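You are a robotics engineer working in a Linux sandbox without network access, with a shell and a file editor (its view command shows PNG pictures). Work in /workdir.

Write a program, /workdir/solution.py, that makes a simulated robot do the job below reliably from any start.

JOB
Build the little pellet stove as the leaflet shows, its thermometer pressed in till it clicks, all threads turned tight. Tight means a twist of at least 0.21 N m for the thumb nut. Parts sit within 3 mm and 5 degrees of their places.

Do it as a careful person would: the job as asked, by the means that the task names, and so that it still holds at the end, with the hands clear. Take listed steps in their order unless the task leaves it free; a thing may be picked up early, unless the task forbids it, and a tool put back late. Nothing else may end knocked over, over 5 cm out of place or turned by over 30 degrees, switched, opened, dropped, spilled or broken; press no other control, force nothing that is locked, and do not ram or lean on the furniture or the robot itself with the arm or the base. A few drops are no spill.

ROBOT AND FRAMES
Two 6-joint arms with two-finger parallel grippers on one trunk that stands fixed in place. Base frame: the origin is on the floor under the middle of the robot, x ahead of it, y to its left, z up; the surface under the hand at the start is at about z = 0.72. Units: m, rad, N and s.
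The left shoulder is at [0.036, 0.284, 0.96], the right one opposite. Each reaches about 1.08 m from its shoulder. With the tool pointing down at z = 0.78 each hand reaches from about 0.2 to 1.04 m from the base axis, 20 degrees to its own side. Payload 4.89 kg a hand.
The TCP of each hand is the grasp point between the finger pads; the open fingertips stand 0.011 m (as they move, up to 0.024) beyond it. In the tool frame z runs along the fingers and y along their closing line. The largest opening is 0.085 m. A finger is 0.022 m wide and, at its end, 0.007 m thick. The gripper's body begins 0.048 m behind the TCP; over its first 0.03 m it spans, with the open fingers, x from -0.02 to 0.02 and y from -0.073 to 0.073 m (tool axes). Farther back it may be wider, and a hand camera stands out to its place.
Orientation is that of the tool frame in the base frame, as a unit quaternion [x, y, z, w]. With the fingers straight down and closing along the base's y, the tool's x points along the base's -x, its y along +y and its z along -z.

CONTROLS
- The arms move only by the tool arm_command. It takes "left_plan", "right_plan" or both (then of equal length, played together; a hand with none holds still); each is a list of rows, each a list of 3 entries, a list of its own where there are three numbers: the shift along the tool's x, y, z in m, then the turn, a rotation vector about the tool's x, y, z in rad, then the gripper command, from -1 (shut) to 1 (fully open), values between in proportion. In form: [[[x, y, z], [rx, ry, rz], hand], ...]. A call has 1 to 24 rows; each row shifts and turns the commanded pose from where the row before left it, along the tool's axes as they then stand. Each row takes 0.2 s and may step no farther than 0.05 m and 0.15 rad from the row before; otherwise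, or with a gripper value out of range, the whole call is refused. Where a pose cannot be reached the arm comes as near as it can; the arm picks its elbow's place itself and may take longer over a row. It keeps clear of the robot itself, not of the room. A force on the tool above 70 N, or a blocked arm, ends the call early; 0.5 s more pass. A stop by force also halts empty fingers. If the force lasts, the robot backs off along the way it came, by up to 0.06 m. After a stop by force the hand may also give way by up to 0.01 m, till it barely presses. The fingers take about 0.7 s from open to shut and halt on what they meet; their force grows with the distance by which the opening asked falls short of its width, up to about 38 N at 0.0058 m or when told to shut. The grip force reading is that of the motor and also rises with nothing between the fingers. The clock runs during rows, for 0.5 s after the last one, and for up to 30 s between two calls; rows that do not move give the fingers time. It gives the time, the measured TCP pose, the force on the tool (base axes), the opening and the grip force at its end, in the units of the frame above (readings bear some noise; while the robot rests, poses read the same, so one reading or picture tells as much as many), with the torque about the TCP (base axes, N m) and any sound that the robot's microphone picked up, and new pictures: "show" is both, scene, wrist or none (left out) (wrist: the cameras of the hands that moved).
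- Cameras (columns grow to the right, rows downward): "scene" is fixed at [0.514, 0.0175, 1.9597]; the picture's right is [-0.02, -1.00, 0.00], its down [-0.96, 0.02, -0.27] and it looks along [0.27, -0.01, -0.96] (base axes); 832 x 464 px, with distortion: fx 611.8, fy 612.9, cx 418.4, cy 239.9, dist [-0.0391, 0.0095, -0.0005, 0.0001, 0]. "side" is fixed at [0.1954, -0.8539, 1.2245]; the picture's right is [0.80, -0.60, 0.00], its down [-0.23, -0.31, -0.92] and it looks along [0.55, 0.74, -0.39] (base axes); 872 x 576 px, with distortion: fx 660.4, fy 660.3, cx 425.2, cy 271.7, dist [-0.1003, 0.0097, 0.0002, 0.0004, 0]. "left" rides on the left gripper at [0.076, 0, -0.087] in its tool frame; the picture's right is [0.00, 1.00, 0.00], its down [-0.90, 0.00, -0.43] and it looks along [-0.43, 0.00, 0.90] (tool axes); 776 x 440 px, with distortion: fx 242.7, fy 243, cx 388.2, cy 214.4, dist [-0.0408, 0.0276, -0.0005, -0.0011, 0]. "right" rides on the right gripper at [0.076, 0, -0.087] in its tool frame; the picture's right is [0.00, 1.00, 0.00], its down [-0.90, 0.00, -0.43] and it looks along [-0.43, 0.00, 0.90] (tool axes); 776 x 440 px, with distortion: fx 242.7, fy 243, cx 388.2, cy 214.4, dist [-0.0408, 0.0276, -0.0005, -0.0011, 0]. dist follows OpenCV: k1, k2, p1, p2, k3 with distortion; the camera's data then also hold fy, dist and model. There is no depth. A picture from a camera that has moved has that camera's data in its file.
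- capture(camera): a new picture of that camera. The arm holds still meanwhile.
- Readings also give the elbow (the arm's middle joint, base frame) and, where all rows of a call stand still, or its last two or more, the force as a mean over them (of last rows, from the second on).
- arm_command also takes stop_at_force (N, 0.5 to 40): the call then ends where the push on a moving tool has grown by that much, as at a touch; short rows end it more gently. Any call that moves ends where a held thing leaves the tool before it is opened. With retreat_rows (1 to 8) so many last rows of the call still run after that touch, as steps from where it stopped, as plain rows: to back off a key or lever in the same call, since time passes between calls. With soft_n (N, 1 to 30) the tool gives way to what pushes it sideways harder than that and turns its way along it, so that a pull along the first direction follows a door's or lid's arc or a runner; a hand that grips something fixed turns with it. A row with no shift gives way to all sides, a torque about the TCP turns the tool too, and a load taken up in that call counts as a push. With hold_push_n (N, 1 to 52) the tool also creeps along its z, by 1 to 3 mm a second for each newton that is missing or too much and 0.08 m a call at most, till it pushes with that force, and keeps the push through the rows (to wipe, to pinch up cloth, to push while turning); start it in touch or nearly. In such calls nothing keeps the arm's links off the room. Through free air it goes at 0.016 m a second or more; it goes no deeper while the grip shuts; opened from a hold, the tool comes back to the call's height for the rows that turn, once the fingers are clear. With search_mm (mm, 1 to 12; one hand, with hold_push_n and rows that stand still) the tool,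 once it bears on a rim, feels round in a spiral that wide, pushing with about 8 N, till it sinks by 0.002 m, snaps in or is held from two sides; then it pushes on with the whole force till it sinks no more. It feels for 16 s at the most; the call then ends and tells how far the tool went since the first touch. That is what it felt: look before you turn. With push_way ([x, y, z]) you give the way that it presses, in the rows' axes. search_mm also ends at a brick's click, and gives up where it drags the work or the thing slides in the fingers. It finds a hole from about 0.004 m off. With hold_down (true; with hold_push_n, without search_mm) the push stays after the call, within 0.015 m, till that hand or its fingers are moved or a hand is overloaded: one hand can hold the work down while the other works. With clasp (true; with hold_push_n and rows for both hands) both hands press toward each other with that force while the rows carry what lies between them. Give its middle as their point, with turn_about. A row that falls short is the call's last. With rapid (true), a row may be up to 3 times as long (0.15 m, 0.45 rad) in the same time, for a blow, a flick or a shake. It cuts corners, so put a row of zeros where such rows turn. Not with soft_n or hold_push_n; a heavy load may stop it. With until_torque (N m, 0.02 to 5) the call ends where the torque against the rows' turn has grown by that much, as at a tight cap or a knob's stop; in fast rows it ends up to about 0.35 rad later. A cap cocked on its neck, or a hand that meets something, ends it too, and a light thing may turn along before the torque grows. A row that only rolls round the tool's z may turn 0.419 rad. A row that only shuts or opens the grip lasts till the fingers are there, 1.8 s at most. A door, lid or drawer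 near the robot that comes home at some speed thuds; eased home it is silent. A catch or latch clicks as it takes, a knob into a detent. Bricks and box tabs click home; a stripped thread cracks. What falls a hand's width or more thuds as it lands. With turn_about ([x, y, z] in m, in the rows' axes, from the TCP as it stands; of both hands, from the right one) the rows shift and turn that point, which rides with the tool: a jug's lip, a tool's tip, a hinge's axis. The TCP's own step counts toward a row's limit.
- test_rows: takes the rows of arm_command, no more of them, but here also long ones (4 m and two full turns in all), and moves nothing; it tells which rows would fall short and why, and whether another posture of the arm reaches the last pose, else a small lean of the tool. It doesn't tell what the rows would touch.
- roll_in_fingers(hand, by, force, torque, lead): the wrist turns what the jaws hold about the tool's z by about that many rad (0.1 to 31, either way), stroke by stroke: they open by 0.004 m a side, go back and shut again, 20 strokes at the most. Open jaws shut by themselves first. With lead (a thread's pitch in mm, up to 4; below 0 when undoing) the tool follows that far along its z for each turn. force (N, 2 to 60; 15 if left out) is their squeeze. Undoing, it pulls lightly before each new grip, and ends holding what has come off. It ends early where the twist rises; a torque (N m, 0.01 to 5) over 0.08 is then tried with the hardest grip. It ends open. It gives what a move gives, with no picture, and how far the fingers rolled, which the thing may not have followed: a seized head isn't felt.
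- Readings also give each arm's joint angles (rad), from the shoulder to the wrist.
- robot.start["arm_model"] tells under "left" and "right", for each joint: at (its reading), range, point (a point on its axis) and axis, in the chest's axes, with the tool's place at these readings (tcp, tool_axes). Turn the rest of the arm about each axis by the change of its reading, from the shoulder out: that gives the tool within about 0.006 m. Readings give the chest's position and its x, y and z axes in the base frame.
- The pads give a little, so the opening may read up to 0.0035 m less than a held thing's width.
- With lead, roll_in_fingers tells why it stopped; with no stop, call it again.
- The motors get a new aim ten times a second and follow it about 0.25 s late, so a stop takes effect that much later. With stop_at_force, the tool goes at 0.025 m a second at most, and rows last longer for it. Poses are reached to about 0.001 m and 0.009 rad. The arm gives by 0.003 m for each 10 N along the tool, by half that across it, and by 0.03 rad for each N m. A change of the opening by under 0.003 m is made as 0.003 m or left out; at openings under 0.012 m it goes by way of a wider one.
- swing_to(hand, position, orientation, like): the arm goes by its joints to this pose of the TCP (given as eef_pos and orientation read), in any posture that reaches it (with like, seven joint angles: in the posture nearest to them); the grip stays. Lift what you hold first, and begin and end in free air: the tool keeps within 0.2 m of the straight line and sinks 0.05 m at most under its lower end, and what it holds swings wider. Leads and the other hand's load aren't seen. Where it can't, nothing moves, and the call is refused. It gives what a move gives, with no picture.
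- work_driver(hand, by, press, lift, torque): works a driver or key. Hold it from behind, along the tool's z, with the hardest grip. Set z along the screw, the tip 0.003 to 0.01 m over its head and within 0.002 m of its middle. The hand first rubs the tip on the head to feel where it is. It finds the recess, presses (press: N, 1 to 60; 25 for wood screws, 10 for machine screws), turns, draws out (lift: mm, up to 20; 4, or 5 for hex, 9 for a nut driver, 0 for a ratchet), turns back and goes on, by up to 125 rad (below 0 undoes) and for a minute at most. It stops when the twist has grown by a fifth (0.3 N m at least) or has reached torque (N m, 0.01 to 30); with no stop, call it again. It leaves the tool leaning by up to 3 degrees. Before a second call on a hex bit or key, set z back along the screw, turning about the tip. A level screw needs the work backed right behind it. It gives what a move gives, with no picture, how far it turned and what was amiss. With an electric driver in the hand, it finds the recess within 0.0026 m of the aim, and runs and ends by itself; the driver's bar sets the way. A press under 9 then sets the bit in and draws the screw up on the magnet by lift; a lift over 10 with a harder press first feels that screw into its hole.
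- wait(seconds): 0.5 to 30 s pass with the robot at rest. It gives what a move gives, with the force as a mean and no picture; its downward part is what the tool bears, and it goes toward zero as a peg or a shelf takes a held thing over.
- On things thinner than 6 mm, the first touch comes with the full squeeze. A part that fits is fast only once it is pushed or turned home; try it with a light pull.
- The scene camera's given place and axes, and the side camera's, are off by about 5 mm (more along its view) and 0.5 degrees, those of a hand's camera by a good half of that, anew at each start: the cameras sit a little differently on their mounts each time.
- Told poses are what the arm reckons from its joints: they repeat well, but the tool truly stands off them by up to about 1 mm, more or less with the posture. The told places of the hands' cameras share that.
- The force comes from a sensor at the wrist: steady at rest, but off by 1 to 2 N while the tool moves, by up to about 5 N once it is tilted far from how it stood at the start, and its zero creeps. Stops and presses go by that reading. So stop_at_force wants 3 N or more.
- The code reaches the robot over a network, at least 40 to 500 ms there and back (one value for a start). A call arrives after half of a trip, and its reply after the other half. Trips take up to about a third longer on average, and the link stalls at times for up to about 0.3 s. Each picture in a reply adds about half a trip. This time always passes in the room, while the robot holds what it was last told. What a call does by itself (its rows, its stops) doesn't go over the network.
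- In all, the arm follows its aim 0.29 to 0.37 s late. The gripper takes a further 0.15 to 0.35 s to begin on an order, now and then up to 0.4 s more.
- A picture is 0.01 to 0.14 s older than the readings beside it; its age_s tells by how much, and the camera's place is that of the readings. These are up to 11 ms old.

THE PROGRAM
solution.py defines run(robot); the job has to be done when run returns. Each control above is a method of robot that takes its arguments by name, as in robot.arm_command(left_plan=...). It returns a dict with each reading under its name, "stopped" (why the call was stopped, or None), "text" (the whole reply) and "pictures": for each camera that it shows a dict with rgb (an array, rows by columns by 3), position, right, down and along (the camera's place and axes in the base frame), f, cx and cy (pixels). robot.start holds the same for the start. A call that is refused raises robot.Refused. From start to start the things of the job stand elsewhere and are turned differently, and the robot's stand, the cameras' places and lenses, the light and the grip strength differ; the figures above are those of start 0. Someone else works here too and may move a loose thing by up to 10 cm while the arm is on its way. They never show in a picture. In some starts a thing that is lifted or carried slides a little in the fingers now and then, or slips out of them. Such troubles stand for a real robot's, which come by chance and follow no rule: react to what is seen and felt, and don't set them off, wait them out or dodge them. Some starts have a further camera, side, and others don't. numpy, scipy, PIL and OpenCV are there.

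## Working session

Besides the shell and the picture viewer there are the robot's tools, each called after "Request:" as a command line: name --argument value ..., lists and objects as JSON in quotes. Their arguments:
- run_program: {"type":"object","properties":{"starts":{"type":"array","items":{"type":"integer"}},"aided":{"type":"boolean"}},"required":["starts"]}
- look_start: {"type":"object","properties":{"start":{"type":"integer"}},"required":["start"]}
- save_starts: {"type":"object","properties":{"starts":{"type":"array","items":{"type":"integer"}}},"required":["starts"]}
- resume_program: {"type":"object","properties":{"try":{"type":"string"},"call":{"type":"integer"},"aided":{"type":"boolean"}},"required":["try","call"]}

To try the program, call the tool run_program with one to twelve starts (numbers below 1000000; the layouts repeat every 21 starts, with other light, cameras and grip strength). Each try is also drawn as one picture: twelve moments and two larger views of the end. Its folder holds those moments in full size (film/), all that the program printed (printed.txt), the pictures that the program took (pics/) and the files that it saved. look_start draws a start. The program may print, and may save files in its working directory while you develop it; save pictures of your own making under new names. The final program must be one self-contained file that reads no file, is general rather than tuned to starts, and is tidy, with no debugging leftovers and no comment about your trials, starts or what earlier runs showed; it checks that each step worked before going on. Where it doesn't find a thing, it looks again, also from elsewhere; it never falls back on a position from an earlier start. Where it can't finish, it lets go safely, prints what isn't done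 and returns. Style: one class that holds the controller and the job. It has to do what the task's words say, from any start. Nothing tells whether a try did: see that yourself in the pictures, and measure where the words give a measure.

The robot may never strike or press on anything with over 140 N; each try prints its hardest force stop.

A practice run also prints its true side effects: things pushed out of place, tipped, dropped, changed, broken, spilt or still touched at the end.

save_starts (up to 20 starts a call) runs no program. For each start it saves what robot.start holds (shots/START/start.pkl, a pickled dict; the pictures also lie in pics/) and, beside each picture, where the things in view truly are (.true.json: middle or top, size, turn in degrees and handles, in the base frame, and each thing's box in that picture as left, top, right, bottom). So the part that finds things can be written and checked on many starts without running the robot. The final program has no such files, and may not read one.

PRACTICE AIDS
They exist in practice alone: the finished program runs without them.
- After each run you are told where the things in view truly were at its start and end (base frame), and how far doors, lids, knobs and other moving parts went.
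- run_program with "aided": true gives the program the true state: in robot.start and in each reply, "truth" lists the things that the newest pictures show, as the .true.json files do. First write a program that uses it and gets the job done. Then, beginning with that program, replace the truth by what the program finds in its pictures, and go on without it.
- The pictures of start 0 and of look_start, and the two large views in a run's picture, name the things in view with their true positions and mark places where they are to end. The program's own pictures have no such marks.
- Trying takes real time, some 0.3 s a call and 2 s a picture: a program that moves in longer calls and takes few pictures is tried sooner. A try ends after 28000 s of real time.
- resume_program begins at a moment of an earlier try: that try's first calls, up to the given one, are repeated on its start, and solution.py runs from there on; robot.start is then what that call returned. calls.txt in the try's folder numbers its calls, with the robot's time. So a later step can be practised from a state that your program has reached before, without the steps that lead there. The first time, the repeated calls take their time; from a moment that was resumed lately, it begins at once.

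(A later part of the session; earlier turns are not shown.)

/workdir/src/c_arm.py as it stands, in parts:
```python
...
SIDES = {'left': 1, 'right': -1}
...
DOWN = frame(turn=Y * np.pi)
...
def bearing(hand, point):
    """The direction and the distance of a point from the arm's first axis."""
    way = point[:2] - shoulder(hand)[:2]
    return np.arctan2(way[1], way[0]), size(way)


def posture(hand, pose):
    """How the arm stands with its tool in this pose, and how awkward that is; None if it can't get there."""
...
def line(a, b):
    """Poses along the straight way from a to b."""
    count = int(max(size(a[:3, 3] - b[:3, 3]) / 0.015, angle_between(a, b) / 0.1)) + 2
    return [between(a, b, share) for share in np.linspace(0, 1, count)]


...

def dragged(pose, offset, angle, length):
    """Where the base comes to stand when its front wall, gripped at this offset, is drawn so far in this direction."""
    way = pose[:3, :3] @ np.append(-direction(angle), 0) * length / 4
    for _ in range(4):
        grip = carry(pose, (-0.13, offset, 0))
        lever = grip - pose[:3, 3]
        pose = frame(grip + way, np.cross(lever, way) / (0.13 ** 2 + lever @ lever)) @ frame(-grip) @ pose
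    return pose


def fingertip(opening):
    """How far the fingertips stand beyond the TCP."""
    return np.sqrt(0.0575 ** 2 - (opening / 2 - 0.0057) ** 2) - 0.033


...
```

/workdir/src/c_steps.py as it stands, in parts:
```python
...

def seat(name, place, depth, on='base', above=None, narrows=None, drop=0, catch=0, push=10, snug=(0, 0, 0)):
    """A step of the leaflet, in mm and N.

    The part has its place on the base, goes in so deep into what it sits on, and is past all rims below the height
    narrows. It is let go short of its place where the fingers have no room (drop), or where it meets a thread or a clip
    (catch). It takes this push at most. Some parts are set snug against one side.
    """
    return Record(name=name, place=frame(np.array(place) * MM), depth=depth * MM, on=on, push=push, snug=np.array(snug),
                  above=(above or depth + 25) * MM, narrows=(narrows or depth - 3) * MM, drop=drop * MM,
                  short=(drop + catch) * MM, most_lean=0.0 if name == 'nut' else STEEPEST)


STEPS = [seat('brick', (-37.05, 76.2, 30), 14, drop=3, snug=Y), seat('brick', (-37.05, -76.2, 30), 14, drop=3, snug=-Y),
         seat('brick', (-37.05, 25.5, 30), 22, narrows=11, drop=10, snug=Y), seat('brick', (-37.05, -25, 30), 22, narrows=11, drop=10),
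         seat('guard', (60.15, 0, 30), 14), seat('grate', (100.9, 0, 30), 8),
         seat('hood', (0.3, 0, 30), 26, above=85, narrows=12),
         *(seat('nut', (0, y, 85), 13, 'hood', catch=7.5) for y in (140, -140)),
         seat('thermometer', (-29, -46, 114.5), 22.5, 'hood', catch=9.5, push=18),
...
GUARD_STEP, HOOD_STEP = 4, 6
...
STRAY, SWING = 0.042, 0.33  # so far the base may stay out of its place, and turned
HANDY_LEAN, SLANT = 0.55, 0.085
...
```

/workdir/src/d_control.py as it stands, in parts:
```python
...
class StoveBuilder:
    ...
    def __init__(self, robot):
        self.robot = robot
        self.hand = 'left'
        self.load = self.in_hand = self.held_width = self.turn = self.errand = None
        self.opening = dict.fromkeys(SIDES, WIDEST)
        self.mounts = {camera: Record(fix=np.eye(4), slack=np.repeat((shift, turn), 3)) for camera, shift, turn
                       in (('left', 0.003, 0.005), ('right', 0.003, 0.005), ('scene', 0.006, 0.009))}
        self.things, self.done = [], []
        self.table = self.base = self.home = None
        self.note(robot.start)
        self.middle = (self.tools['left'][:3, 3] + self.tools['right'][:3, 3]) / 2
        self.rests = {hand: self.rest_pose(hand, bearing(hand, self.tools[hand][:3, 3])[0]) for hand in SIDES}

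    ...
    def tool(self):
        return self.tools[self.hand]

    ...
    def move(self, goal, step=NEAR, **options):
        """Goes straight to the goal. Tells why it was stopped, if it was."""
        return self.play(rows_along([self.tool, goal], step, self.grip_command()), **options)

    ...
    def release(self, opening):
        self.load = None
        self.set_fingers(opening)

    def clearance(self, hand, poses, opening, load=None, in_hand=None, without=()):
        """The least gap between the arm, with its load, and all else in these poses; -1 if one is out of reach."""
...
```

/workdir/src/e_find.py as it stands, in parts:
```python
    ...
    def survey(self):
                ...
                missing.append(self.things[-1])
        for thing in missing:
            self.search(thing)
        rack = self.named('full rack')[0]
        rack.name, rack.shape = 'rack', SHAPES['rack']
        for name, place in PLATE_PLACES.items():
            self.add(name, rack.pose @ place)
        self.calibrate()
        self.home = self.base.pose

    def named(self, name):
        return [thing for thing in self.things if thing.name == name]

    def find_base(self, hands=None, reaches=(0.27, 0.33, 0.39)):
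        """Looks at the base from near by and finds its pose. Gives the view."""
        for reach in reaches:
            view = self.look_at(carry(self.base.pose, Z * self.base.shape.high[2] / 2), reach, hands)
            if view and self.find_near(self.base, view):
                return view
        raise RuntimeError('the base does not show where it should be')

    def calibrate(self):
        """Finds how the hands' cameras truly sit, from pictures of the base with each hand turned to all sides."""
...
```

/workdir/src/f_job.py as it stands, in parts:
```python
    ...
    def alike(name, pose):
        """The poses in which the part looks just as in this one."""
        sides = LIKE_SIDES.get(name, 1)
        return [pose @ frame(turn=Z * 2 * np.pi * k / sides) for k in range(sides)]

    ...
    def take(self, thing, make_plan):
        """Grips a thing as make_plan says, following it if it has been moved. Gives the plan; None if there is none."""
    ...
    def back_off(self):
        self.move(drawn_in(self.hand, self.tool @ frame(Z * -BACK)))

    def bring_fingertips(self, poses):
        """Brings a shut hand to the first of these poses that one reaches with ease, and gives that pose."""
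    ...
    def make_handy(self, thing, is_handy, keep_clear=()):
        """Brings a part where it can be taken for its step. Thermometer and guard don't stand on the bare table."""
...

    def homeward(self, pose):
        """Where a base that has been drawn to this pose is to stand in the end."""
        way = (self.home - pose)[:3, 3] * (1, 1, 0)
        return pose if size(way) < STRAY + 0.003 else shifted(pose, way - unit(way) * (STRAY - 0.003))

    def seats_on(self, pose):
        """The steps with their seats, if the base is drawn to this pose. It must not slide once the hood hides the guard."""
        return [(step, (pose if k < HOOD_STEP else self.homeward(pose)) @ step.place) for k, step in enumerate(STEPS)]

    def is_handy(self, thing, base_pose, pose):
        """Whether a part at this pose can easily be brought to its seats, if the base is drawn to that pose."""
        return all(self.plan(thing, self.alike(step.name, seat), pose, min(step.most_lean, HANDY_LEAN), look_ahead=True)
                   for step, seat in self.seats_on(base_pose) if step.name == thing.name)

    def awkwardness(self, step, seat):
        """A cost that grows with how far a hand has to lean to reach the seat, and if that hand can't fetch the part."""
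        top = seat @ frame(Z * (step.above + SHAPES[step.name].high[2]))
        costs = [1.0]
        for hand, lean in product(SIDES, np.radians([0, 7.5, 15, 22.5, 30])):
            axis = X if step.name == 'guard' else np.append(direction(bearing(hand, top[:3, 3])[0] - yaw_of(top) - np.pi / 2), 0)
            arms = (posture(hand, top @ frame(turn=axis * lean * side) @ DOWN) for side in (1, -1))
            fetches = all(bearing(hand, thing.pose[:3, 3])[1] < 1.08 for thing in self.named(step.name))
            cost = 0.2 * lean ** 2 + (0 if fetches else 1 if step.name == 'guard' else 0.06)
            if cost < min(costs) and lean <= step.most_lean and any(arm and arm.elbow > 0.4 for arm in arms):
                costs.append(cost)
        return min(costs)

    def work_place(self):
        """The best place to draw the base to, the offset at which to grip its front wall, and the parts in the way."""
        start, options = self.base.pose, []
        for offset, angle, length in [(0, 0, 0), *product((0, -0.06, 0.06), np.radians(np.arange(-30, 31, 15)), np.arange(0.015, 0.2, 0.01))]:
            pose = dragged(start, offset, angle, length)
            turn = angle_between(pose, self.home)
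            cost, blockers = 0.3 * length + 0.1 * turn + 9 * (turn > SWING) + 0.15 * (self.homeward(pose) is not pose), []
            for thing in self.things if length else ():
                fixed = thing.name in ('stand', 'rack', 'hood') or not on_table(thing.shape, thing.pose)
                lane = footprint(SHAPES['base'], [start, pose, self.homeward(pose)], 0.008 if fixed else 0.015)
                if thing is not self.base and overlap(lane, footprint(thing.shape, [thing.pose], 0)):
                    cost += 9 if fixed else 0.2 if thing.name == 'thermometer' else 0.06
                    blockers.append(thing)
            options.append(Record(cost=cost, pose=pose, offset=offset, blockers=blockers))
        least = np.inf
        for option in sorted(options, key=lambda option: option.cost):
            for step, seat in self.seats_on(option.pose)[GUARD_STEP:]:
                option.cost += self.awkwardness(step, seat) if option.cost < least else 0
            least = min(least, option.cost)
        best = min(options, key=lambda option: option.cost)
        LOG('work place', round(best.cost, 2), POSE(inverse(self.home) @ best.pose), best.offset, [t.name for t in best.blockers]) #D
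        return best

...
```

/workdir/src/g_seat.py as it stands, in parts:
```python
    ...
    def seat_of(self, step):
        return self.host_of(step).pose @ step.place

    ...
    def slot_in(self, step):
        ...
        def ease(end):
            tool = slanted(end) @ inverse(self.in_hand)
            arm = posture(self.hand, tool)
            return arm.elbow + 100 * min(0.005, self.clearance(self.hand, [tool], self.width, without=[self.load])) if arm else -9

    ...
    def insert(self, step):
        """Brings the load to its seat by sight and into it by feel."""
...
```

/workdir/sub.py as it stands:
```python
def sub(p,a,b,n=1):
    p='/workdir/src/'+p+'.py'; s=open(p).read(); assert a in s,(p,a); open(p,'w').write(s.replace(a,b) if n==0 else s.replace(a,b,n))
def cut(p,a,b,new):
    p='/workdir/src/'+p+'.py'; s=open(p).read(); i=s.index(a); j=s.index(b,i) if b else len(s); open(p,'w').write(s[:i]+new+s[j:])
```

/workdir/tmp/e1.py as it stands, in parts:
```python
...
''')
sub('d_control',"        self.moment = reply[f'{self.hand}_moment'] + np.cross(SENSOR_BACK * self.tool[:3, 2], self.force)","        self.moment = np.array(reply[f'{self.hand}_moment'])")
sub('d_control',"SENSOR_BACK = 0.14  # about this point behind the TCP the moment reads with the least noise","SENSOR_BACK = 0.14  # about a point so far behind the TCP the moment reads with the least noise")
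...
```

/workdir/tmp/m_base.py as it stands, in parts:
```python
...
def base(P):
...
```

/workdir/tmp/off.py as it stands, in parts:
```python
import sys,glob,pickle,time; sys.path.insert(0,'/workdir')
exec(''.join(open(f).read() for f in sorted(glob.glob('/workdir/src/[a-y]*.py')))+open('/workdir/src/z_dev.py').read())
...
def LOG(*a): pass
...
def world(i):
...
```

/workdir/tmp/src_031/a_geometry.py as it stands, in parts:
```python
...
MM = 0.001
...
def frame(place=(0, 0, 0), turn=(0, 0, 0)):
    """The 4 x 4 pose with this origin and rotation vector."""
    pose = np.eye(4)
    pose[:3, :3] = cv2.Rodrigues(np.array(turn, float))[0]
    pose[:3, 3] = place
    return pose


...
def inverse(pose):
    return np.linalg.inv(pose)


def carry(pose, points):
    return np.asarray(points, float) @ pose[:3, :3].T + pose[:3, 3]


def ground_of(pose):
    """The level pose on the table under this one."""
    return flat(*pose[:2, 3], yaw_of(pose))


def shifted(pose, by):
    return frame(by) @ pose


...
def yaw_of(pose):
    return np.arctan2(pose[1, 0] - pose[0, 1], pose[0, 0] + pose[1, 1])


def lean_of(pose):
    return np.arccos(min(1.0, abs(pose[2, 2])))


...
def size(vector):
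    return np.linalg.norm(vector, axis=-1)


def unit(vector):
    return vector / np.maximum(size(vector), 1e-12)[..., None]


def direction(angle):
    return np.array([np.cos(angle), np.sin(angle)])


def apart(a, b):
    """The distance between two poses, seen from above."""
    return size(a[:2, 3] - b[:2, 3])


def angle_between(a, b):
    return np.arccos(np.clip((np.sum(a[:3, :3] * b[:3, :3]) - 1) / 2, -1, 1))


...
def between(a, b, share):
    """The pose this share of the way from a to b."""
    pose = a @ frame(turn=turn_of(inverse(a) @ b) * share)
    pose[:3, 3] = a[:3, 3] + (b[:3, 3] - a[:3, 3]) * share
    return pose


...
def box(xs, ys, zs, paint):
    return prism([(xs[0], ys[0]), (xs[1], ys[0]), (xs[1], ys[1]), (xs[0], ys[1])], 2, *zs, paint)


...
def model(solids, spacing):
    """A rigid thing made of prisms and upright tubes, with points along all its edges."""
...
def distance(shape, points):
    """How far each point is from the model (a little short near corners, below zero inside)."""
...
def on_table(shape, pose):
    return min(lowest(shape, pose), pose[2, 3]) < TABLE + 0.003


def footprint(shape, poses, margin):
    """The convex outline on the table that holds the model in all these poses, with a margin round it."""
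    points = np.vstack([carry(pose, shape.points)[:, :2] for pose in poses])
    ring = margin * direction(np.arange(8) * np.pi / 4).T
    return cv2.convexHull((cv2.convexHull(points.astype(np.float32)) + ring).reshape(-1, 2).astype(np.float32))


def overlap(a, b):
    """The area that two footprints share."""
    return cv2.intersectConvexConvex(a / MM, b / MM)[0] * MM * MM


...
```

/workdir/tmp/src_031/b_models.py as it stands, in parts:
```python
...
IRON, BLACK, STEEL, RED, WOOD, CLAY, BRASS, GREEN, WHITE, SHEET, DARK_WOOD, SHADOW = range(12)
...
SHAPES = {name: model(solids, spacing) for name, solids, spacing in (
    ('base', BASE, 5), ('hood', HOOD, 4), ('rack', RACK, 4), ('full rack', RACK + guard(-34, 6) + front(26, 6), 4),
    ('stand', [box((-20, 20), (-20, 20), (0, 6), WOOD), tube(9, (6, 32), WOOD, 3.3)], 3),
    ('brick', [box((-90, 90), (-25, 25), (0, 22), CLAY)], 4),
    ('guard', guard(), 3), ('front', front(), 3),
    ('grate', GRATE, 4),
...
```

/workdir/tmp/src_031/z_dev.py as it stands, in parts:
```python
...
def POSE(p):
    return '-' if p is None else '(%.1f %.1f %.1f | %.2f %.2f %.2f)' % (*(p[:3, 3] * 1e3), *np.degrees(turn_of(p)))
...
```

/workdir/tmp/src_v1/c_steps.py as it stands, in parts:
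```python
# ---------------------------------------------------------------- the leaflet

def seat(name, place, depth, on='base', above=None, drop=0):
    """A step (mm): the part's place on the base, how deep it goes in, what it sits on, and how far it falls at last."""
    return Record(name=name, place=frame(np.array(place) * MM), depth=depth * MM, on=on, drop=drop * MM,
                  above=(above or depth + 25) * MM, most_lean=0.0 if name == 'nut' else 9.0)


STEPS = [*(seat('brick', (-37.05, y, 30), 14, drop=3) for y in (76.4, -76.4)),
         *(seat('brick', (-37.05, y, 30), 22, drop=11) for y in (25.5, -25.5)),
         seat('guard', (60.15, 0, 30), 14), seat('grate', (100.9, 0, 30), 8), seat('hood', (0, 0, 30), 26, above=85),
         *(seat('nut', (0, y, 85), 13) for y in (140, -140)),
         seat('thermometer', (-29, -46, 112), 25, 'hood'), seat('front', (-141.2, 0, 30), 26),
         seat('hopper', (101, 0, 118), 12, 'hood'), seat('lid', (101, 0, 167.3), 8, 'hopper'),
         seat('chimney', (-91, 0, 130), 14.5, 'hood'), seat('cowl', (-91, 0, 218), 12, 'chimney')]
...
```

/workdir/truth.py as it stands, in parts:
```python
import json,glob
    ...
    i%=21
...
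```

```bash
cd /workdir; cat > tmp/e2.py <<'E'
import sys; sys.path.insert(0,'/workdir')
from sub import *
sub('f_job','''        top = seat @ frame(Z * (step.above + SHAPES[step.name].high[2]))
        costs = [1.0]''','''        top = seat @ frame(Z * (step.above + SHAPES[step.name].high[2]))
        costs, off_centre = [1.0], -0.05 * Y * (step.name == 'guard')''')
sub('f_job',"top @ frame(turn=axis * lean * side) @ DOWN","top @ frame(off_centre * side, axis * lean * side) @ DOWN")
sub('f_job',"arm.elbow > 0.4 for arm","arm.elbow > 0.35 for arm")
sub('f_job',"0.15 * (self.homeward(pose) is not pose), []","0.15 * (apart(pose, self.home) > STRAY), []")
sub('f_job',"np.arange(0.015, 0.2, 0.01))","np.arange(0.011, 0.2, 0.01))")
sub('f_job',"size(way) < STRAY + 0.003 else shifted(pose, way - unit(way) * (STRAY - 0.003))","size(way) < STRAY + 0.004 else shifted(pose, way - unit(way) * (STRAY - 0.002))")
sub('c_steps',"13, 'hood', catch=7.5)","13, 'hood', above=30, catch=7.5)")
sub('g_seat','''            return arm.elbow + 100 * min(0.005, self.clearance(self.hand, [tool], self.width, without=[self.load])) if arm else -9''',
'''            gap = self.clearance(self.hand, [tool], self.width, without=[self.load])
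            return arm.elbow + 100 * min(0.005, gap) + 3 * end * carry(inverse(self.seat_of(step)), tool[:3, 3])[1] if arm else -9''')
E
./py tmp/e2.py; cat > tmp/t17.py <<'E'
exec(open('/workdir/tmp/off.py').read())
b=world(int(sys.argv[1])); start=b.home
print([(t.name,(carry(inverse(start),t.pose[:3,3])[:2]*1e3).round().tolist(),round(np.degrees(yaw_of(t.pose)))) for t in b.things])
for offset,angle,length in product((0,-.06),np.radians([-30,-15,0,15]),(.041,.051,.081,.111,.141)):
    pose=dragged(start,offset,angle,length); rel=inverse(start)@pose
    bl=[t.name for t in b.things[1:] if overlap(footprint(SHAPES['base'],[start,pose,b.homeward(pose)],.008),footprint(t.shape,[t.pose],0))]
    print(offset,round(np.degrees(angle)),length,(rel[:2,3]*1e3).round(),round(np.degrees(yaw_of(rel))),' '.join('%s %.2f'%(s.name[:3],b.awkwardness(s,seat)) for s,seat in b.seats_on(pose)[4:9]),bl)
E
./py tmp/t17.py 1; ./py tmp/t17.py 8 | head -1;  ./py tmp/t17.py 15 | head -1
```

```text
[('base', [0.0, 0.0], 0), ('stand', [-127.0, 170.0], 0), ('brick', [-76.0, -201.0], -3), ('brick', [-89.0, -289.0], -4), ('brick', [-66.0, -363.0], 0), ('brick', [-93.0, -451.0], -5), ('guard', [62.0, -320.0], -5), ('front', [124.0, -325.0], -5), ('grate', [-40.0, -544.0], 95), ('hood', [192.0, 350.0], 173), ('chimney', [-164.0, 257.0], -68), ('cowl', [-50.0, 283.0], -123), ('hopper', [-109.0, 396.0], -61), ('lid', [-210.0, 100.0], 69), ('nut', [-212.0, -60.0], -46), ('nut', [-110.0, 510.0], -73), ('thermometer', [-303.0, 328.0], -131), ('rack', [93.0, -323.0], -5)]
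0 -30 0.041 [-36.  11.] -4 gua 1.00 gra 0.09 hoo 0.00 nut 0.00 nut 1.00 ['stand', 'lid']
0 -30 0.051 [-45.  14.] -5 gua 1.00 gra 0.09 hoo 0.00 nut 0.00 nut 1.00 ['stand', 'lid', 'nut']
0 -30 0.081 [-71.  22.] -8 gua 1.00 gra 0.07 hoo 0.00 nut 0.00 nut 1.00 ['stand', 'lid', 'nut']
0 -30 0.111 [-98.  32.] -11 gua 0.05 gra 0.06 hoo 0.00 nut 0.00 nut 1.00 ['stand', 'lid', 'nut']
0 -30 0.141 [-125.   41.] -13 gua 0.03 gra 0.05 hoo 0.00 nut 0.00 nut 1.00 ['stand', 'lid', 'nut']
0 -15 0.041 [-40.   6.] -2 gua 1.00 gra 0.09 hoo 0.00 nut 0.00 nut 1.00 ['stand', 'lid']
0 -15 0.051 [-49.   7.] -3 gua 1.00 gra 0.07 hoo 0.00 nut 0.00 nut 1.00 ['stand', 'lid', 'nut']
0 -15 0.081 [-79.  12.] -4 gua 1.00 gra 0.06 hoo 0.00 nut 0.00 nut 1.00 ['stand', 'lid', 'nut']
0 -15 0.111 [-108.   16.] -5 gua 0.05 gra 0.06 hoo 0.00 nut 0.00 nut 1.00 ['stand', 'lid', 'nut']
0 -15 0.141 [-137.   22.] -7 gua 0.01 gra 0.05 hoo 0.00 nut 0.00 nut 1.00 ['stand', 'lid', 'nut']
0 0 0.041 [-41.   0.] 0 gua 1.00 gra 0.09 hoo 0.00 nut 0.00 nut 1.00 ['lid']
0 0 0.051 [-51.   0.] 0 gua 1.00 gra 0.07 hoo 0.00 nut 0.00 nut 1.00 ['lid', 'nut']
0 0 0.081 [-81.   0.] 0 gua 1.00 gra 0.06 hoo 0.00 nut 0.00 nut 1.00 ['stand', 'lid', 'nut']
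0 0 0.111 [-111.    0.] 0 gua 0.05 gra 0.06 hoo 0.00 nut 0.00 nut 1.00 ['stand', 'lid', 'nut']
0 0 0.141 [-141.    0.] 0 gua 0.01 gra 0.05 hoo 0.00 nut 0.00 nut 1.00 ['stand', 'lid', 'nut']
0 15 0.041 [-40.  -6.] 2 gua 1.00 gra 0.09 hoo 0.00 nut 0.00 nut 1.00 ['lid']
0 15 0.051 [-49.  -7.] 3 gua 1.00 gra 0.07 hoo 0.00 nut 0.00 nut 1.00 ['lid', 'nut']
0 15 0.081 [-79. -12.] 4 gua 1.00 gra 0.07 hoo 0.00 nut 0.00 nut 1.00 ['lid', 'nut']
0 15 0.111 [-108.  -16.] 5 gua 1.00 gra 0.06 hoo 0.00 nut 0.00 nut 1.00 ['brick', 'lid', 'nut']
0 15 0.141 [-137.  -22.] 7 gua 0.03 gra 0.03 hoo 0.00 nut 0.00 nut 1.00 ['brick', 'lid', 'nut']
-0.06 -30 0.041 [-29.   4.] -7 gua 1.00 gra 0.09 hoo 0.00 nut 0.00 nut 1.00 ['stand']
-0.06 -30 0.051 [-37.   5.] -9 gua 1.00 gra 0.09 hoo 0.00 nut 0.00 nut 1.00 ['stand', 'nut']
-0.06 -30 0.081 [-60.   9.] -13 gua 1.00 gra 0.07 hoo 0.00 nut 0.00 nut 1.00 ['stand', 'lid', 'nut']
-0.06 -30 0.111 [-84.  13.] -18 gua 0.03 gra 0.06 hoo 0.00 nut 0.00 nut 0.00 ['stand', 'lid', 'nut']
-0.06 -30 0.141 [-109.   17.] -22 gua 0.01 gra 0.05 hoo 0.00 nut 0.00 nut 0.00 ['stand', 'lid', 'nut']
-0.06 -15 0.041 [-34.  -2.] -5 gua 1.00 gra 0.09 hoo 0.00 nut 0.00 nut 1.00 []
-0.06 -15 0.051 [-43.  -3.] -7 gua 1.00 gra 0.09 hoo 0.00 nut 0.00 nut 1.00 ['lid', 'nut']
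-0.06 -15 0.081 [-70.  -3.] -10 gua 1.00 gra 0.07 hoo 0.00 nut 0.00 nut 1.00 ['stand', 'lid', 'nut']
-0.06 -15 0.111 [-97.  -4.] -14 gua 0.03 gra 0.05 hoo 0.00 nut 0.00 nut 0.06 ['stand', 'lid', 'nut']
-0.06 -15 0.141 [-124.   -3.] -17 gua 0.00 gra 0.03 hoo 0.00 nut 0.00 nut 0.00 ['stand', 'lid', 'nut']
-0.06 0 0.041 [-38.  -8.] -4 gua 1.00 gra 0.09 hoo 0.00 nut 0.00 nut 1.00 ['lid']
-0.06 0 0.051 [-47. -10.] -4 gua 1.00 gra 0.09 hoo 0.00 nut 0.00 nut 1.00 ['lid', 'nut']
-0.06 0 0.081 [-75. -16.] -7 gua 1.00 gra 0.07 hoo 0.00 nut 0.00 nut 1.00 ['brick', 'lid', 'nut']
-0.06 0 0.111 [-103.  -21.] -9 gua 0.03 gra 0.05 hoo 0.00 nut 0.00 nut 1.00 ['brick', 'lid', 'nut']
-0.06 0 0.141 [-132.  -25.] -11 gua 0.00 gra 0.03 hoo 0.00 nut 0.00 nut 1.00 ['brick', 'lid', 'nut']
-0.06 15 0.041 [-38. -14.] -1 gua 1.00 gra 0.09 hoo 0.00 nut 0.00 nut 1.00 ['lid']
-0.06 15 0.051 [-47. -17.] -2 gua 1.00 gra 0.09 hoo 0.00 nut 0.00 nut 1.00 ['brick', 'lid', 'nut']
-0.06 15 0.081 [-76. -27.] -3 gua 1.00 gra 0.07 hoo 0.00 nut 0.00 nut 1.00 ['brick', 'lid', 'nut']
-0.06 15 0.111 [-104.  -37.] -4 gua 0.03 gra 0.05 hoo 0.00 nut 0.00 nut 1.00 ['brick', 'lid', 'nut']
-0.06 15 0.141 [-132.  -46.] -4 gua 0.00 gra 0.03 hoo 0.00 nut 0.00 nut 1.00 ['brick', 'lid', 'nut']
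[('base', [0.0, 0.0], 0), ('stand', [-127.0, 170.0], 0), ('brick', [-52.0, -203.0], 0), ('brick', [-70.0, -309.0], 11), ('brick', [-57.0, -451.0], -175), ('brick', [-268.0, -336.0], 100), ('guard', [71.0, -381.0], -1), ('front', [134.0, -383.0], -1), ('grate', [-103.0, -587.0], 19), ('hood', [83.0, 334.0], 3), ('chimney', [-233.0, 368.0], 86), ('cowl', [-237.0, 502.0], -27), ('hopper', [-119.0, 292.0], -10), ('lid', [-235.0, 154.0], -159), ('nut', [-184.0, 434.0], -171), ('nut', [-114.0, 399.0], -73), ('thermometer', [-215.0, 252.0], -8), ('rack', [102.0, -382.0], -1)]
[('base', [0.0, 0.0], 0), ('stand', [-127.0, 170.0], 0), ('brick', [-104.0, -205.0], -6), ('brick', [-100.0, -291.0], 3), ('brick', [-66.0, -363.0], 0), ('brick', [-261.0, -466.0], 107), ('guard', [86.0, -324.0], 19), ('front', [145.0, -303.0], 19), ('grate', [-56.0, -488.0], 109), ('hood', [198.0, 383.0], -87), ('chimney', [-86.0, 389.0], -162), ('cowl', [-270.0, 431.0], -152), ('hopper', [-320.0, 196.0], 161), ('lid', [-198.0, 258.0], -28), ('nut', [-237.0, 42.0], 23), ('nut', [-48.0, 488.0], 144), ('thermometer', [-30.0, 257.0], -17), ('rack', [116.0, -313.0], 19)]
```

```bash
cd /workdir; cat > tmp/e3.py <<'E'
import sys; sys.path.insert(0,'/workdir')
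from sub import *
cut('f_job','    def homeward(self, pose):',None,'''    def is_handy(self, thing, place, pose):
        """Whether a part at this pose can easily be brought to its seats, with the base standing as place says."""
        return all(self.plan(thing, self.alike(step.name, (place.first if k < HOOD_STEP else place.last) @ step.place), pose,
                             min(step.most_lean, HANDY_LEAN), look_ahead=True)
                   for k, step in enumerate(STEPS) if step.name == thing.name)

    def awkwardness(self, step, base_pose):
        """A cost that grows with how far a hand has to lean to reach the seat, and if that hand can't fetch the part."""
        top = base_pose @ step.place @ frame(Z * (step.above + SHAPES[step.name].high[2]))
        costs, off_centre = [1.0], -0.05 * Y * (step.name == 'guard')
        for hand, lean in product(SIDES, np.radians([0, 7.5, 15, 22.5, 30])):
            axis = X if step.name == 'guard' else np.append(direction(bearing(hand, top[:3, 3])[0] - yaw_of(top) - np.pi / 2), 0)
            arms = (posture(hand, top @ frame(off_centre * side, axis * lean * side) @ DOWN) for side in (1, -1))
            fetches = all(bearing(hand, thing.pose[:3, 3])[1] < 1.08 for thing in self.named(step.name))
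            cost = 0.2 * lean ** 2 + (0 if fetches else 1 if step.name == 'guard' else 0.06)
            if cost < min(costs) and lean <= step.most_lean and any(arm and arm.elbow > 0.35 for arm in arms):
                costs.append(cost)
        return min(costs)

    def blockers(self, lane):
        """The things that are too near to a base that slides through these poses, and what it costs to move them."""
        back, found, cost = inverse(np.array(lane)), [], 0.0
        for thing in self.things:
            fixed = thing.name in ('stand', 'rack', 'hood') or not on_table(thing.shape, thing.pose)
            margin = 0.008 if fixed else 0.012 if thing.name in ('brick', 'grate') else 0.025
            if thing is not self.base and min(apart(pose, thing.pose) for pose in lane) < 0.22 + size(thing.shape.high):
                points = carry(thing.pose, thing.shape.points[::3])
                local = (points @ back[:, :3, :3].transpose(0, 2, 1) + back[:, None, :3, 3]).reshape(-1, 3)
                if distance(BASE_SHADOW, local).min() < margin:
                    found.append(thing)
                    cost += 9 if fixed else 0.2 if thing.name == 'thermometer' else 0.06
        return found, cost

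    def work_place(self):
        """The best places for the base: the first one, to which it is drawn, and the last one, near to where it stood.

        The guard topples in its slot when the base slides, so the base is in its last place before the hood goes on.
        """
        def strain(pose, steps):
            return sum(self.awkwardness(step, pose) for step in steps)

        ends = [self.home @ frame(np.append((0.002 - STRAY) * direction(angle), 0), Z * turn)
                for angle, turn in product(np.radians([0, 15, -15, 30, -30]), np.radians([0, 5, -5, 10, -10, 15, -15]))]
        end = min(ends, key=lambda end: strain(end, STEPS[HOOD_STEP:]) + self.blockers([end])[1] + 0.1 * angle_between(end, self.home))
        drags = product((0, -0.06, 0.06), np.radians(np.arange(-30, 31, 15)), np.arange(0.011, 0.2, 0.01))
        best = Record(cost=np.inf)
        for offset, angle, length in sorted([(0, 0, 0), *drags], key=lambda drag: drag[2]):
            first = dragged(self.base.pose, offset, angle, length)
            last = first if apart(first, self.home) < STRAY else end
            lane = line(self.base.pose, first) + line(first, last)
            blockers, cost = self.blockers(lane) if length else ([], 0.0)
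            way = carry(inverse(first), last[:3, 3])
            cost += 0.3 * length + 0.1 * angle_between(first, self.home) + 9 * (angle_between(first, self.home) > SWING)
            cost += 0 if last is first else 0.15 + 9 * (way[0] < 0.03 or abs(pushing_offset(first, last)) > 0.05)
            for k, step in list(enumerate(STEPS))[GUARD_STEP:]:
                cost += self.awkwardness(step, first if k < HOOD_STEP else last) if cost < best.cost else 0
            if cost < best.cost:
                best = Record(cost=cost, first=first, last=last, lane=lane, offset=offset, blockers=blockers)
        LOG('work place', round(best.cost, 2), POSE(inverse(self.home) @ best.first), POSE(inverse(self.home) @ best.last), best.offset, [t.name for t in best.blockers]) #D
        return best

    def draw_near(self):
        """Draws the base toward the robot if the hands would else have to lean too far."""
        def make_plan():
            plan = self.plan(self.base, [place.first @ aside], self.base.pose @ aside, 0.3, look_ahead=True)
            if plan:
                plan.grasp = Record(**{**vars(plan.grasp), 'pose': aside @ plan.grasp.pose, 'held': aside @ plan.grasp.held})
            return plan

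        place = self.work_place()
        self.last_place, aside = place.last, frame(Y * place.offset)
        if apart(place.first, self.base.pose) < 0.005:
            return
        for thing in place.blockers:
            self.make_handy(thing, partial(self.is_handy, thing, place), [(self.base.shape, place.lane)])
        plan = self.take(self.base, make_plan)
        if not plan:
            raise RuntimeError('the base is out of reach')
        self.move(place.first @ inverse(self.in_hand), 0.004)
        LOG('  dragged', self.force, self.moment, self.reply['stopped']) #D
        self.release(plan.opening)
        self.base.pose = ground_of(self.base.pose)
        self.back_off()
        self.find_base()
        LOG('  now', POSE(inverse(self.home) @ self.base.pose), POSE(inverse(place.first) @ self.base.pose)) #D
        if apart(self.base.pose, place.lane[0]) > 0.06:
            self.calibrate()

    def push_back(self):
        """Pushes the base back near to where it stood, with the shut fingers on the front edge of its plate."""
        for _ in range(7):
            if self.home is None or apart(self.base.pose, self.home) < STRAY + 0.003:
                return
            start = self.base.pose
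            goal = self.last_place if apart(start, self.last_place) > 0.015 else shifted(start, 0.012 * start[:3, 0])
            offset = np.clip(pushing_offset(start, goal), -0.07, 0.07)
            stop = between(start, goal, 1 / np.ceil(apart(start, goal) / 0.045))
            stroke = (stop - start)[:3] @ (-0.147, offset, 0, 1)
            tips = [frame((-0.147, offset, 0.0235), Y * -lean) @ DOWN @ frame((0.011, 0, -fingertip(0.0))) for lean in (0.6, 0.4, 0.25)]
            ahead = start[:3, 0]
            touch = shifted(self.bring_fingertips(shifted(start @ pose, 0.015 * Z - 0.012 * ahead) for pose in tips), 0.012 * ahead - 0.015 * Z)
            self.move(shifted(touch, -0.012 * ahead), 0.005, stop_at_force=8)
            self.move(touch, 0.004)
            self.move(shifted(touch, stroke + 0.006 * ahead), 0.004)
            LOG('  pushed', offset, self.force, self.reply['stopped']) #D
            self.base.pose = stop
            self.move(shifted(self.tool, -0.016 * ahead), 0.005)
            self.back_off()
            self.find_base()
            LOG('back', POSE(inverse(self.home) @ self.base.pose), POSE(inverse(stop) @ self.base.pose)) #D
        raise RuntimeError('the base does not go back to its place')
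''')
cut('c_arm','def dragged(','def fingertip(','')
sub('c_steps','''def seat(name,''','''def seat(name,''')
open('/workdir/src/c_steps.py','a').write('''

# ---------------------------------------------------------------- sliding the base

BASE_SHADOW = model([box((-147, 142.5), (-115, 115), (-50, 500), IRON), box((-17.6, 17.6), (-152, 152), (-50, 500), IRON)], 100)
FOOTING = 0.13  # the lever with which the friction of its feet resists turning


def dragged(pose, offset, angle, length):
    """Where the base comes to stand when its front wall, gripped at this offset, is drawn so far in this direction."""
    way = pose[:3, :3] @ np.append(-direction(angle), 0) * length / 4
    for _ in range(4):
        grip = carry(pose, (-0.13, offset, 0))
        lever = grip - pose[:3, 3]
        pose = frame(grip + way, np.cross(lever, way) / (FOOTING ** 2 + lever @ lever)) @ frame(-grip) @ pose
    return pose


def pushing_offset(start, goal):
    """Where along its front edge the base has to be pushed so that it comes to the goal."""
    way = carry(inverse(between(start, goal, 0.5)), goal[:3, 3]) * 2
    return -(FOOTING ** 2 * yaw_of(inverse(start) @ goal) + 0.147 * way[1]) / max(way[0], MM)
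''')
sub('d_control',"self.table = self.base = self.home = None","self.table = self.base = self.home = self.last_place = None")
sub('e_find',"        self.home = self.base.pose","        self.home = self.last_place = self.base.pose")
E
./py tmp/e3.py; cat > tmp/t16.py <<'E'
exec(open('/workdir/tmp/off.py').read())
for i in (map(int,sys.argv[1:]) if sys.argv[1:] else range(21)):
    b=world(i); t0=time.time(); p=b.work_place(); t1=time.time()-t0
    out=[]
    rel=[inverse(b.home)@q for q in (p.first,p.last)]
    for k,step in list(enumerate(STEPS))[3:]:
        seat=(p.first if k<6 else p.last)@step.place
        th=b.named(step.name)
        if not th: out.append('?'); continue
        pls=[b.plan(t,[seat] if step.name=='thermometer' else b.alike(step.name,shifted(seat,Z*step.drop)),None,step.most_lean,step.above,True) for t in th]
        pl=next((x for x in pls if x),None)
        out.append(step.name[:3]+(':%s%d'%(pl.hand[0],round(np.degrees(lean_of(pl.grasp.held)))) if pl else ':--')+('@%d'%(pl.grasp.pose[1,3]*1e3) if pl and step.name=='guard' else ''))
    print(i,'%.2f'%p.cost,*['(%d %d %d)'%(*(r[:2,3]*1e3),np.degrees(yaw_of(r))) for r in rel[:1+(p.first is not p.last)]],p.offset,[t.name[:5] for t in p.blockers],'%.0fs'%t1,' '.join(out),flush=True)
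E
time ./py tmp/t16.py
```

```text
0 0.24 (-39 5 -2) 0 ['nut'] 2s bri:r0 gua:r15@-54 gra:r15 hoo:l15 nut:l0 nut:r0 the:l0 fro:r8 hop:l23 lid:l23 chi:l0 cow:l15
1 0.55 (-124 -3 -16) (-38 -10 -14) -0.06 ['lid', 'nut'] 2s bri:r0 gua:r15@-74 gra:r15 hoo:-- nut:l0 nut:r0 the:l0 fro:r23 hop:l23 lid:l23 chi:l0 cow:l0
2 0.09 (-9 -5 0) -0.06 [] 1s bri:l0 gua:r15@-54 gra:r23 hoo:l15 nut:l0 nut:l0 the:l15 fro:r0 hop:l15 lid:l15 chi:l0 cow:l0
3 0.18 (-39 5 -2) 0 [] 2s bri:r0 gua:r15@-54 gra:r15 hoo:-- nut:l0 nut:-- the:l0 fro:r8 hop:l23 lid:l23 chi:l8 cow:l8
4 0.33 (-37 -8 -3) -0.06 ['therm'] 2s bri:r0 gua:r8@-72 gra:r15 hoo:l8 nut:l0 nut:-- the:l0 fro:r8 hop:l23 lid:l23 chi:l38 cow:l8
5 0.10 (-29 3 -7) -0.06 [] 1s bri:r0 gua:r15@-54 gra:r15 hoo:l0 nut:l0 nut:l0 the:l0 fro:r8 hop:l8 lid:l8 chi:l0 cow:l0
6 0.19 (-34 -2 -5) -0.06 [] 2s bri:r0 gua:r8@72 gra:r15 hoo:-- nut:l0 nut:-- the:l0 fro:r8 hop:l30 lid:l23 chi:l0 cow:l8
7 0.06 (-14 1 -3) -0.06 [] 2s bri:r0 gua:r0@50 gra:r8 hoo:l15 nut:l0 nut:r0 the:l0 fro:r0 hop:r15 lid:r15 chi:l0 cow:l15
8 0.47 (-115 -60 2) (-38 -10 -14) -0.06 ['brick'] 2s bri:r0 gua:-- gra:r15 hoo:l15 nut:l0 nut:-- the:l0 fro:r23 hop:l23 lid:l23 chi:l0 cow:l23
9 0.10 (-38 13 1) 0.06 ['nut'] 1s bri:r0 gua:r0@-50 gra:r15 hoo:l0 nut:l0 nut:l0 the:l0 fro:r0 hop:l8 lid:l8 chi:l38 cow:l8
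10 0.22 (-27 -14 0) -0.06 [] 2s bri:r0 gua:r23@-56 gra:r15 hoo:l23 nut:l0 nut:r0 the:r0 fro:r15 hop:l23 lid:l23 chi:l23 cow:l38
11 0.16 (-36 5 -8) -0.06 [] 2s bri:l0 gua:r15@-74 gra:r23 hoo:l30 nut:l0 nut:l0 the:l0 fro:r15 hop:l15 lid:l15 chi:l8 cow:l8
12 0.00 (0 0 0) 0 [] 1s bri:r0 gua:r0@50 gra:r0 hoo:r0 nut:r0 nut:r0 the:r0 fro:r0 hop:r0 lid:r0 chi:r8 cow:r0
13 0.22 (-36 5 -8) -0.06 ['brick'] 2s bri:r0 gua:r15@74 gra:-- hoo:l8 nut:l0 nut:l0 the:l0 fro:r8 hop:l15 lid:l15 chi:l0 cow:l23
14 0.22 (-36 5 -8) -0.06 ['brick'] 2s bri:r0 gua:r15@-74 gra:r23 hoo:l8 nut:l0 nut:l0 the:l0 fro:r8 hop:-- lid:l15 chi:l8 cow:l0
15 0.49 (-124 -3 -16) (-38 -10 -14) -0.06 ['nut'] 2s bri:r0 gua:-- gra:r15 hoo:-- nut:l0 nut:r0 the:l0 fro:r30 hop:l23 lid:l23 chi:l0 cow:l8
16 0.16 (-36 5 -8) -0.06 [] 2s bri:l0 gua:r15@-74 gra:r23 hoo:l8 nut:l0 nut:l0 the:l0 fro:r15 hop:l37 lid:l15 chi:l23 cow:l0
17 0.00 (0 0 0) 0 [] 1s bri:r0 gua:r0@50 gra:r0 hoo:l0 nut:l0 nut:l0 the:l8 fro:r0 hop:l0 lid:l0 chi:l0 cow:l23
18 0.17 (0 0 0) 0 [] 1s bri:r0 gua:r23@-56 gra:r23 hoo:l0 nut:l0 nut:r0 the:r0 fro:r0 hop:l30 lid:l15 chi:l0 cow:l30
19 0.24 (-36 5 -8) -0.06 ['lid'] 2s bri:l0 gua:-- gra:r30 hoo:-- nut:l0 nut:l0 the:l0 fro:r15 hop:l15 lid:l15 chi:l0 cow:l0
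20 0.30 (-36 5 -8) -0.06 ['brick', 'nut'] 2s bri:l0 gua:r23@-76 gra:r30 hoo:l23 nut:l0 nut:l0 the:l0 fro:r15 hop:l15 lid:l15 chi:l0 cow:l0
real	1m42.720s
user	1m41.559s
sys	0m0.162s
```

```bash
cd /workdir; ls tmp/*.py | tr '\n' ' '; cat tmp/t2.py
```

```text
tmp/colours.py tmp/crop.py tmp/det.py tmp/drop.py tmp/e1.py tmp/e2.py tmp/e3.py tmp/ed1.py tmp/ed2.py tmp/ed3.py tmp/ed4.py tmp/ed5.py tmp/ed6.py tmp/ed7.py tmp/g1.py tmp/g2.py tmp/g3.py tmp/g4.py tmp/g5.py tmp/m_base.py tmp/m_cowl.py tmp/m_hood.py tmp/m_plates.py tmp/m_small.py tmp/off.py tmp/probe.py tmp/r1.py tmp/reach.py tmp/room.py tmp/stress.py tmp/t.py tmp/t1.py tmp/t10.py tmp/t11.py tmp/t12.py tmp/t13.py tmp/t14.py tmp/t15.py tmp/t16.py tmp/t17.py tmp/t2.py tmp/t2b.py tmp/t3.py tmp/t4.py tmp/t5.py tmp/t6.py tmp/t7.py tmp/t8.py tmp/t9.py tmp/tri1.py tmp/z1.py tmp/z2.py tmp/z3.py tmp/z_collect.py exec(open('/workdir/tmp/off.py').read())
import sys
rng=np.random.default_rng(int(sys.argv[1]))
IDX={s.name:k for k,s in reversed(list(enumerate(STEPS)))}
def settle(name,goal):
    t=np.degrees(tilt_of(goal)); g=flat(*middle_of(SHAPES[name],goal)[:2],np.arctan2(goal[1,2],goal[0,2]))
    if name=='front' and t<80: return g@FALLS[name][0]
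    if name in('lid','brick') and 5<t<70: return flat(*g[:2,3],yaw_of(goal))
    return goal
for name in sys.argv[3:]:
  for ri,rest in enumerate(FALLS[name]):
    if not has_fallen(rest): continue
    res=[]
    for trial in range(int(sys.argv[2])):
        run,n=('025_start137',{'brick':86,'guard':233,'grate':266}.get(name,338))
        b=state(run,n); thing=b.named(name)[0]; chain=[]
        while True:
            P=flat(*thing.pose[:2,3]+rng.uniform(-.15,.1,2),rng.uniform(-np.pi,np.pi))@rest
            own=footprint(thing.shape,[P],0.003)
            if not any(overlap(own,footprint(s,[p],0)) for s,p in b.scenery(thing)) and np.all(abs(carry(inverse(b.table),P[:3,3])[:2])<(.36,.56)): break
        thing.pose=P
        if name in('nut','brick'): b.things=[t for t in b.things if t.name!=name or t is thing]
        def take(th,mk):
            p=mk()
            if p: chain.append('%s%d/%d%s'%(p.hand[0],np.degrees(lean_of(th.pose@p.grasp.pose)),np.degrees(lean_of(p.goal@p.grasp.held)),'s' if p.grasp.skew else ''))
            return p
        def transfer(th,mk):
            p=take(th,mk)
            if not p: raise RuntimeError('reach')
            th.pose=settle(name,p.goal); chain.append('>%d'%np.degrees(tilt_of(th.pose)))
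        def stow(th):
            b.fetch(STOW_THERMOMETER); th.pose=b.seat_of(STOW_THERMOMETER); chain.append('stow')
        b.take,b.transfer,b.stow=take,transfer,stow; b.lift=lambda *a:None; b.measure=lambda *a:None; b.find_base=lambda *a:None
        t0=time.time(); near=min((round(1e3*float(distance(s,carry(inverse(p),carry(P,thing.shape.points))).min())),t.name) for t in b.things if t is not thing for s,p in [(t.shape,t.pose)]); chain.append(str(near))
        try: b.fetch(STEPS[IDX[name]]); ok='ok'
        except RuntimeError as e: ok='FAIL '+str(e)[-14:]
        r=min(bearing(h,P[:3,3])[1] for h in SIDES); top=np.degrees(np.arctan2(P[1,2],P[0,2]))
        print(name,round(np.degrees(tilt_of(rest))),'r %.2f top %d'%(r,top),ok,' '.join(chain),'%.0fs'%(time.time()-t0),flush=True)
```

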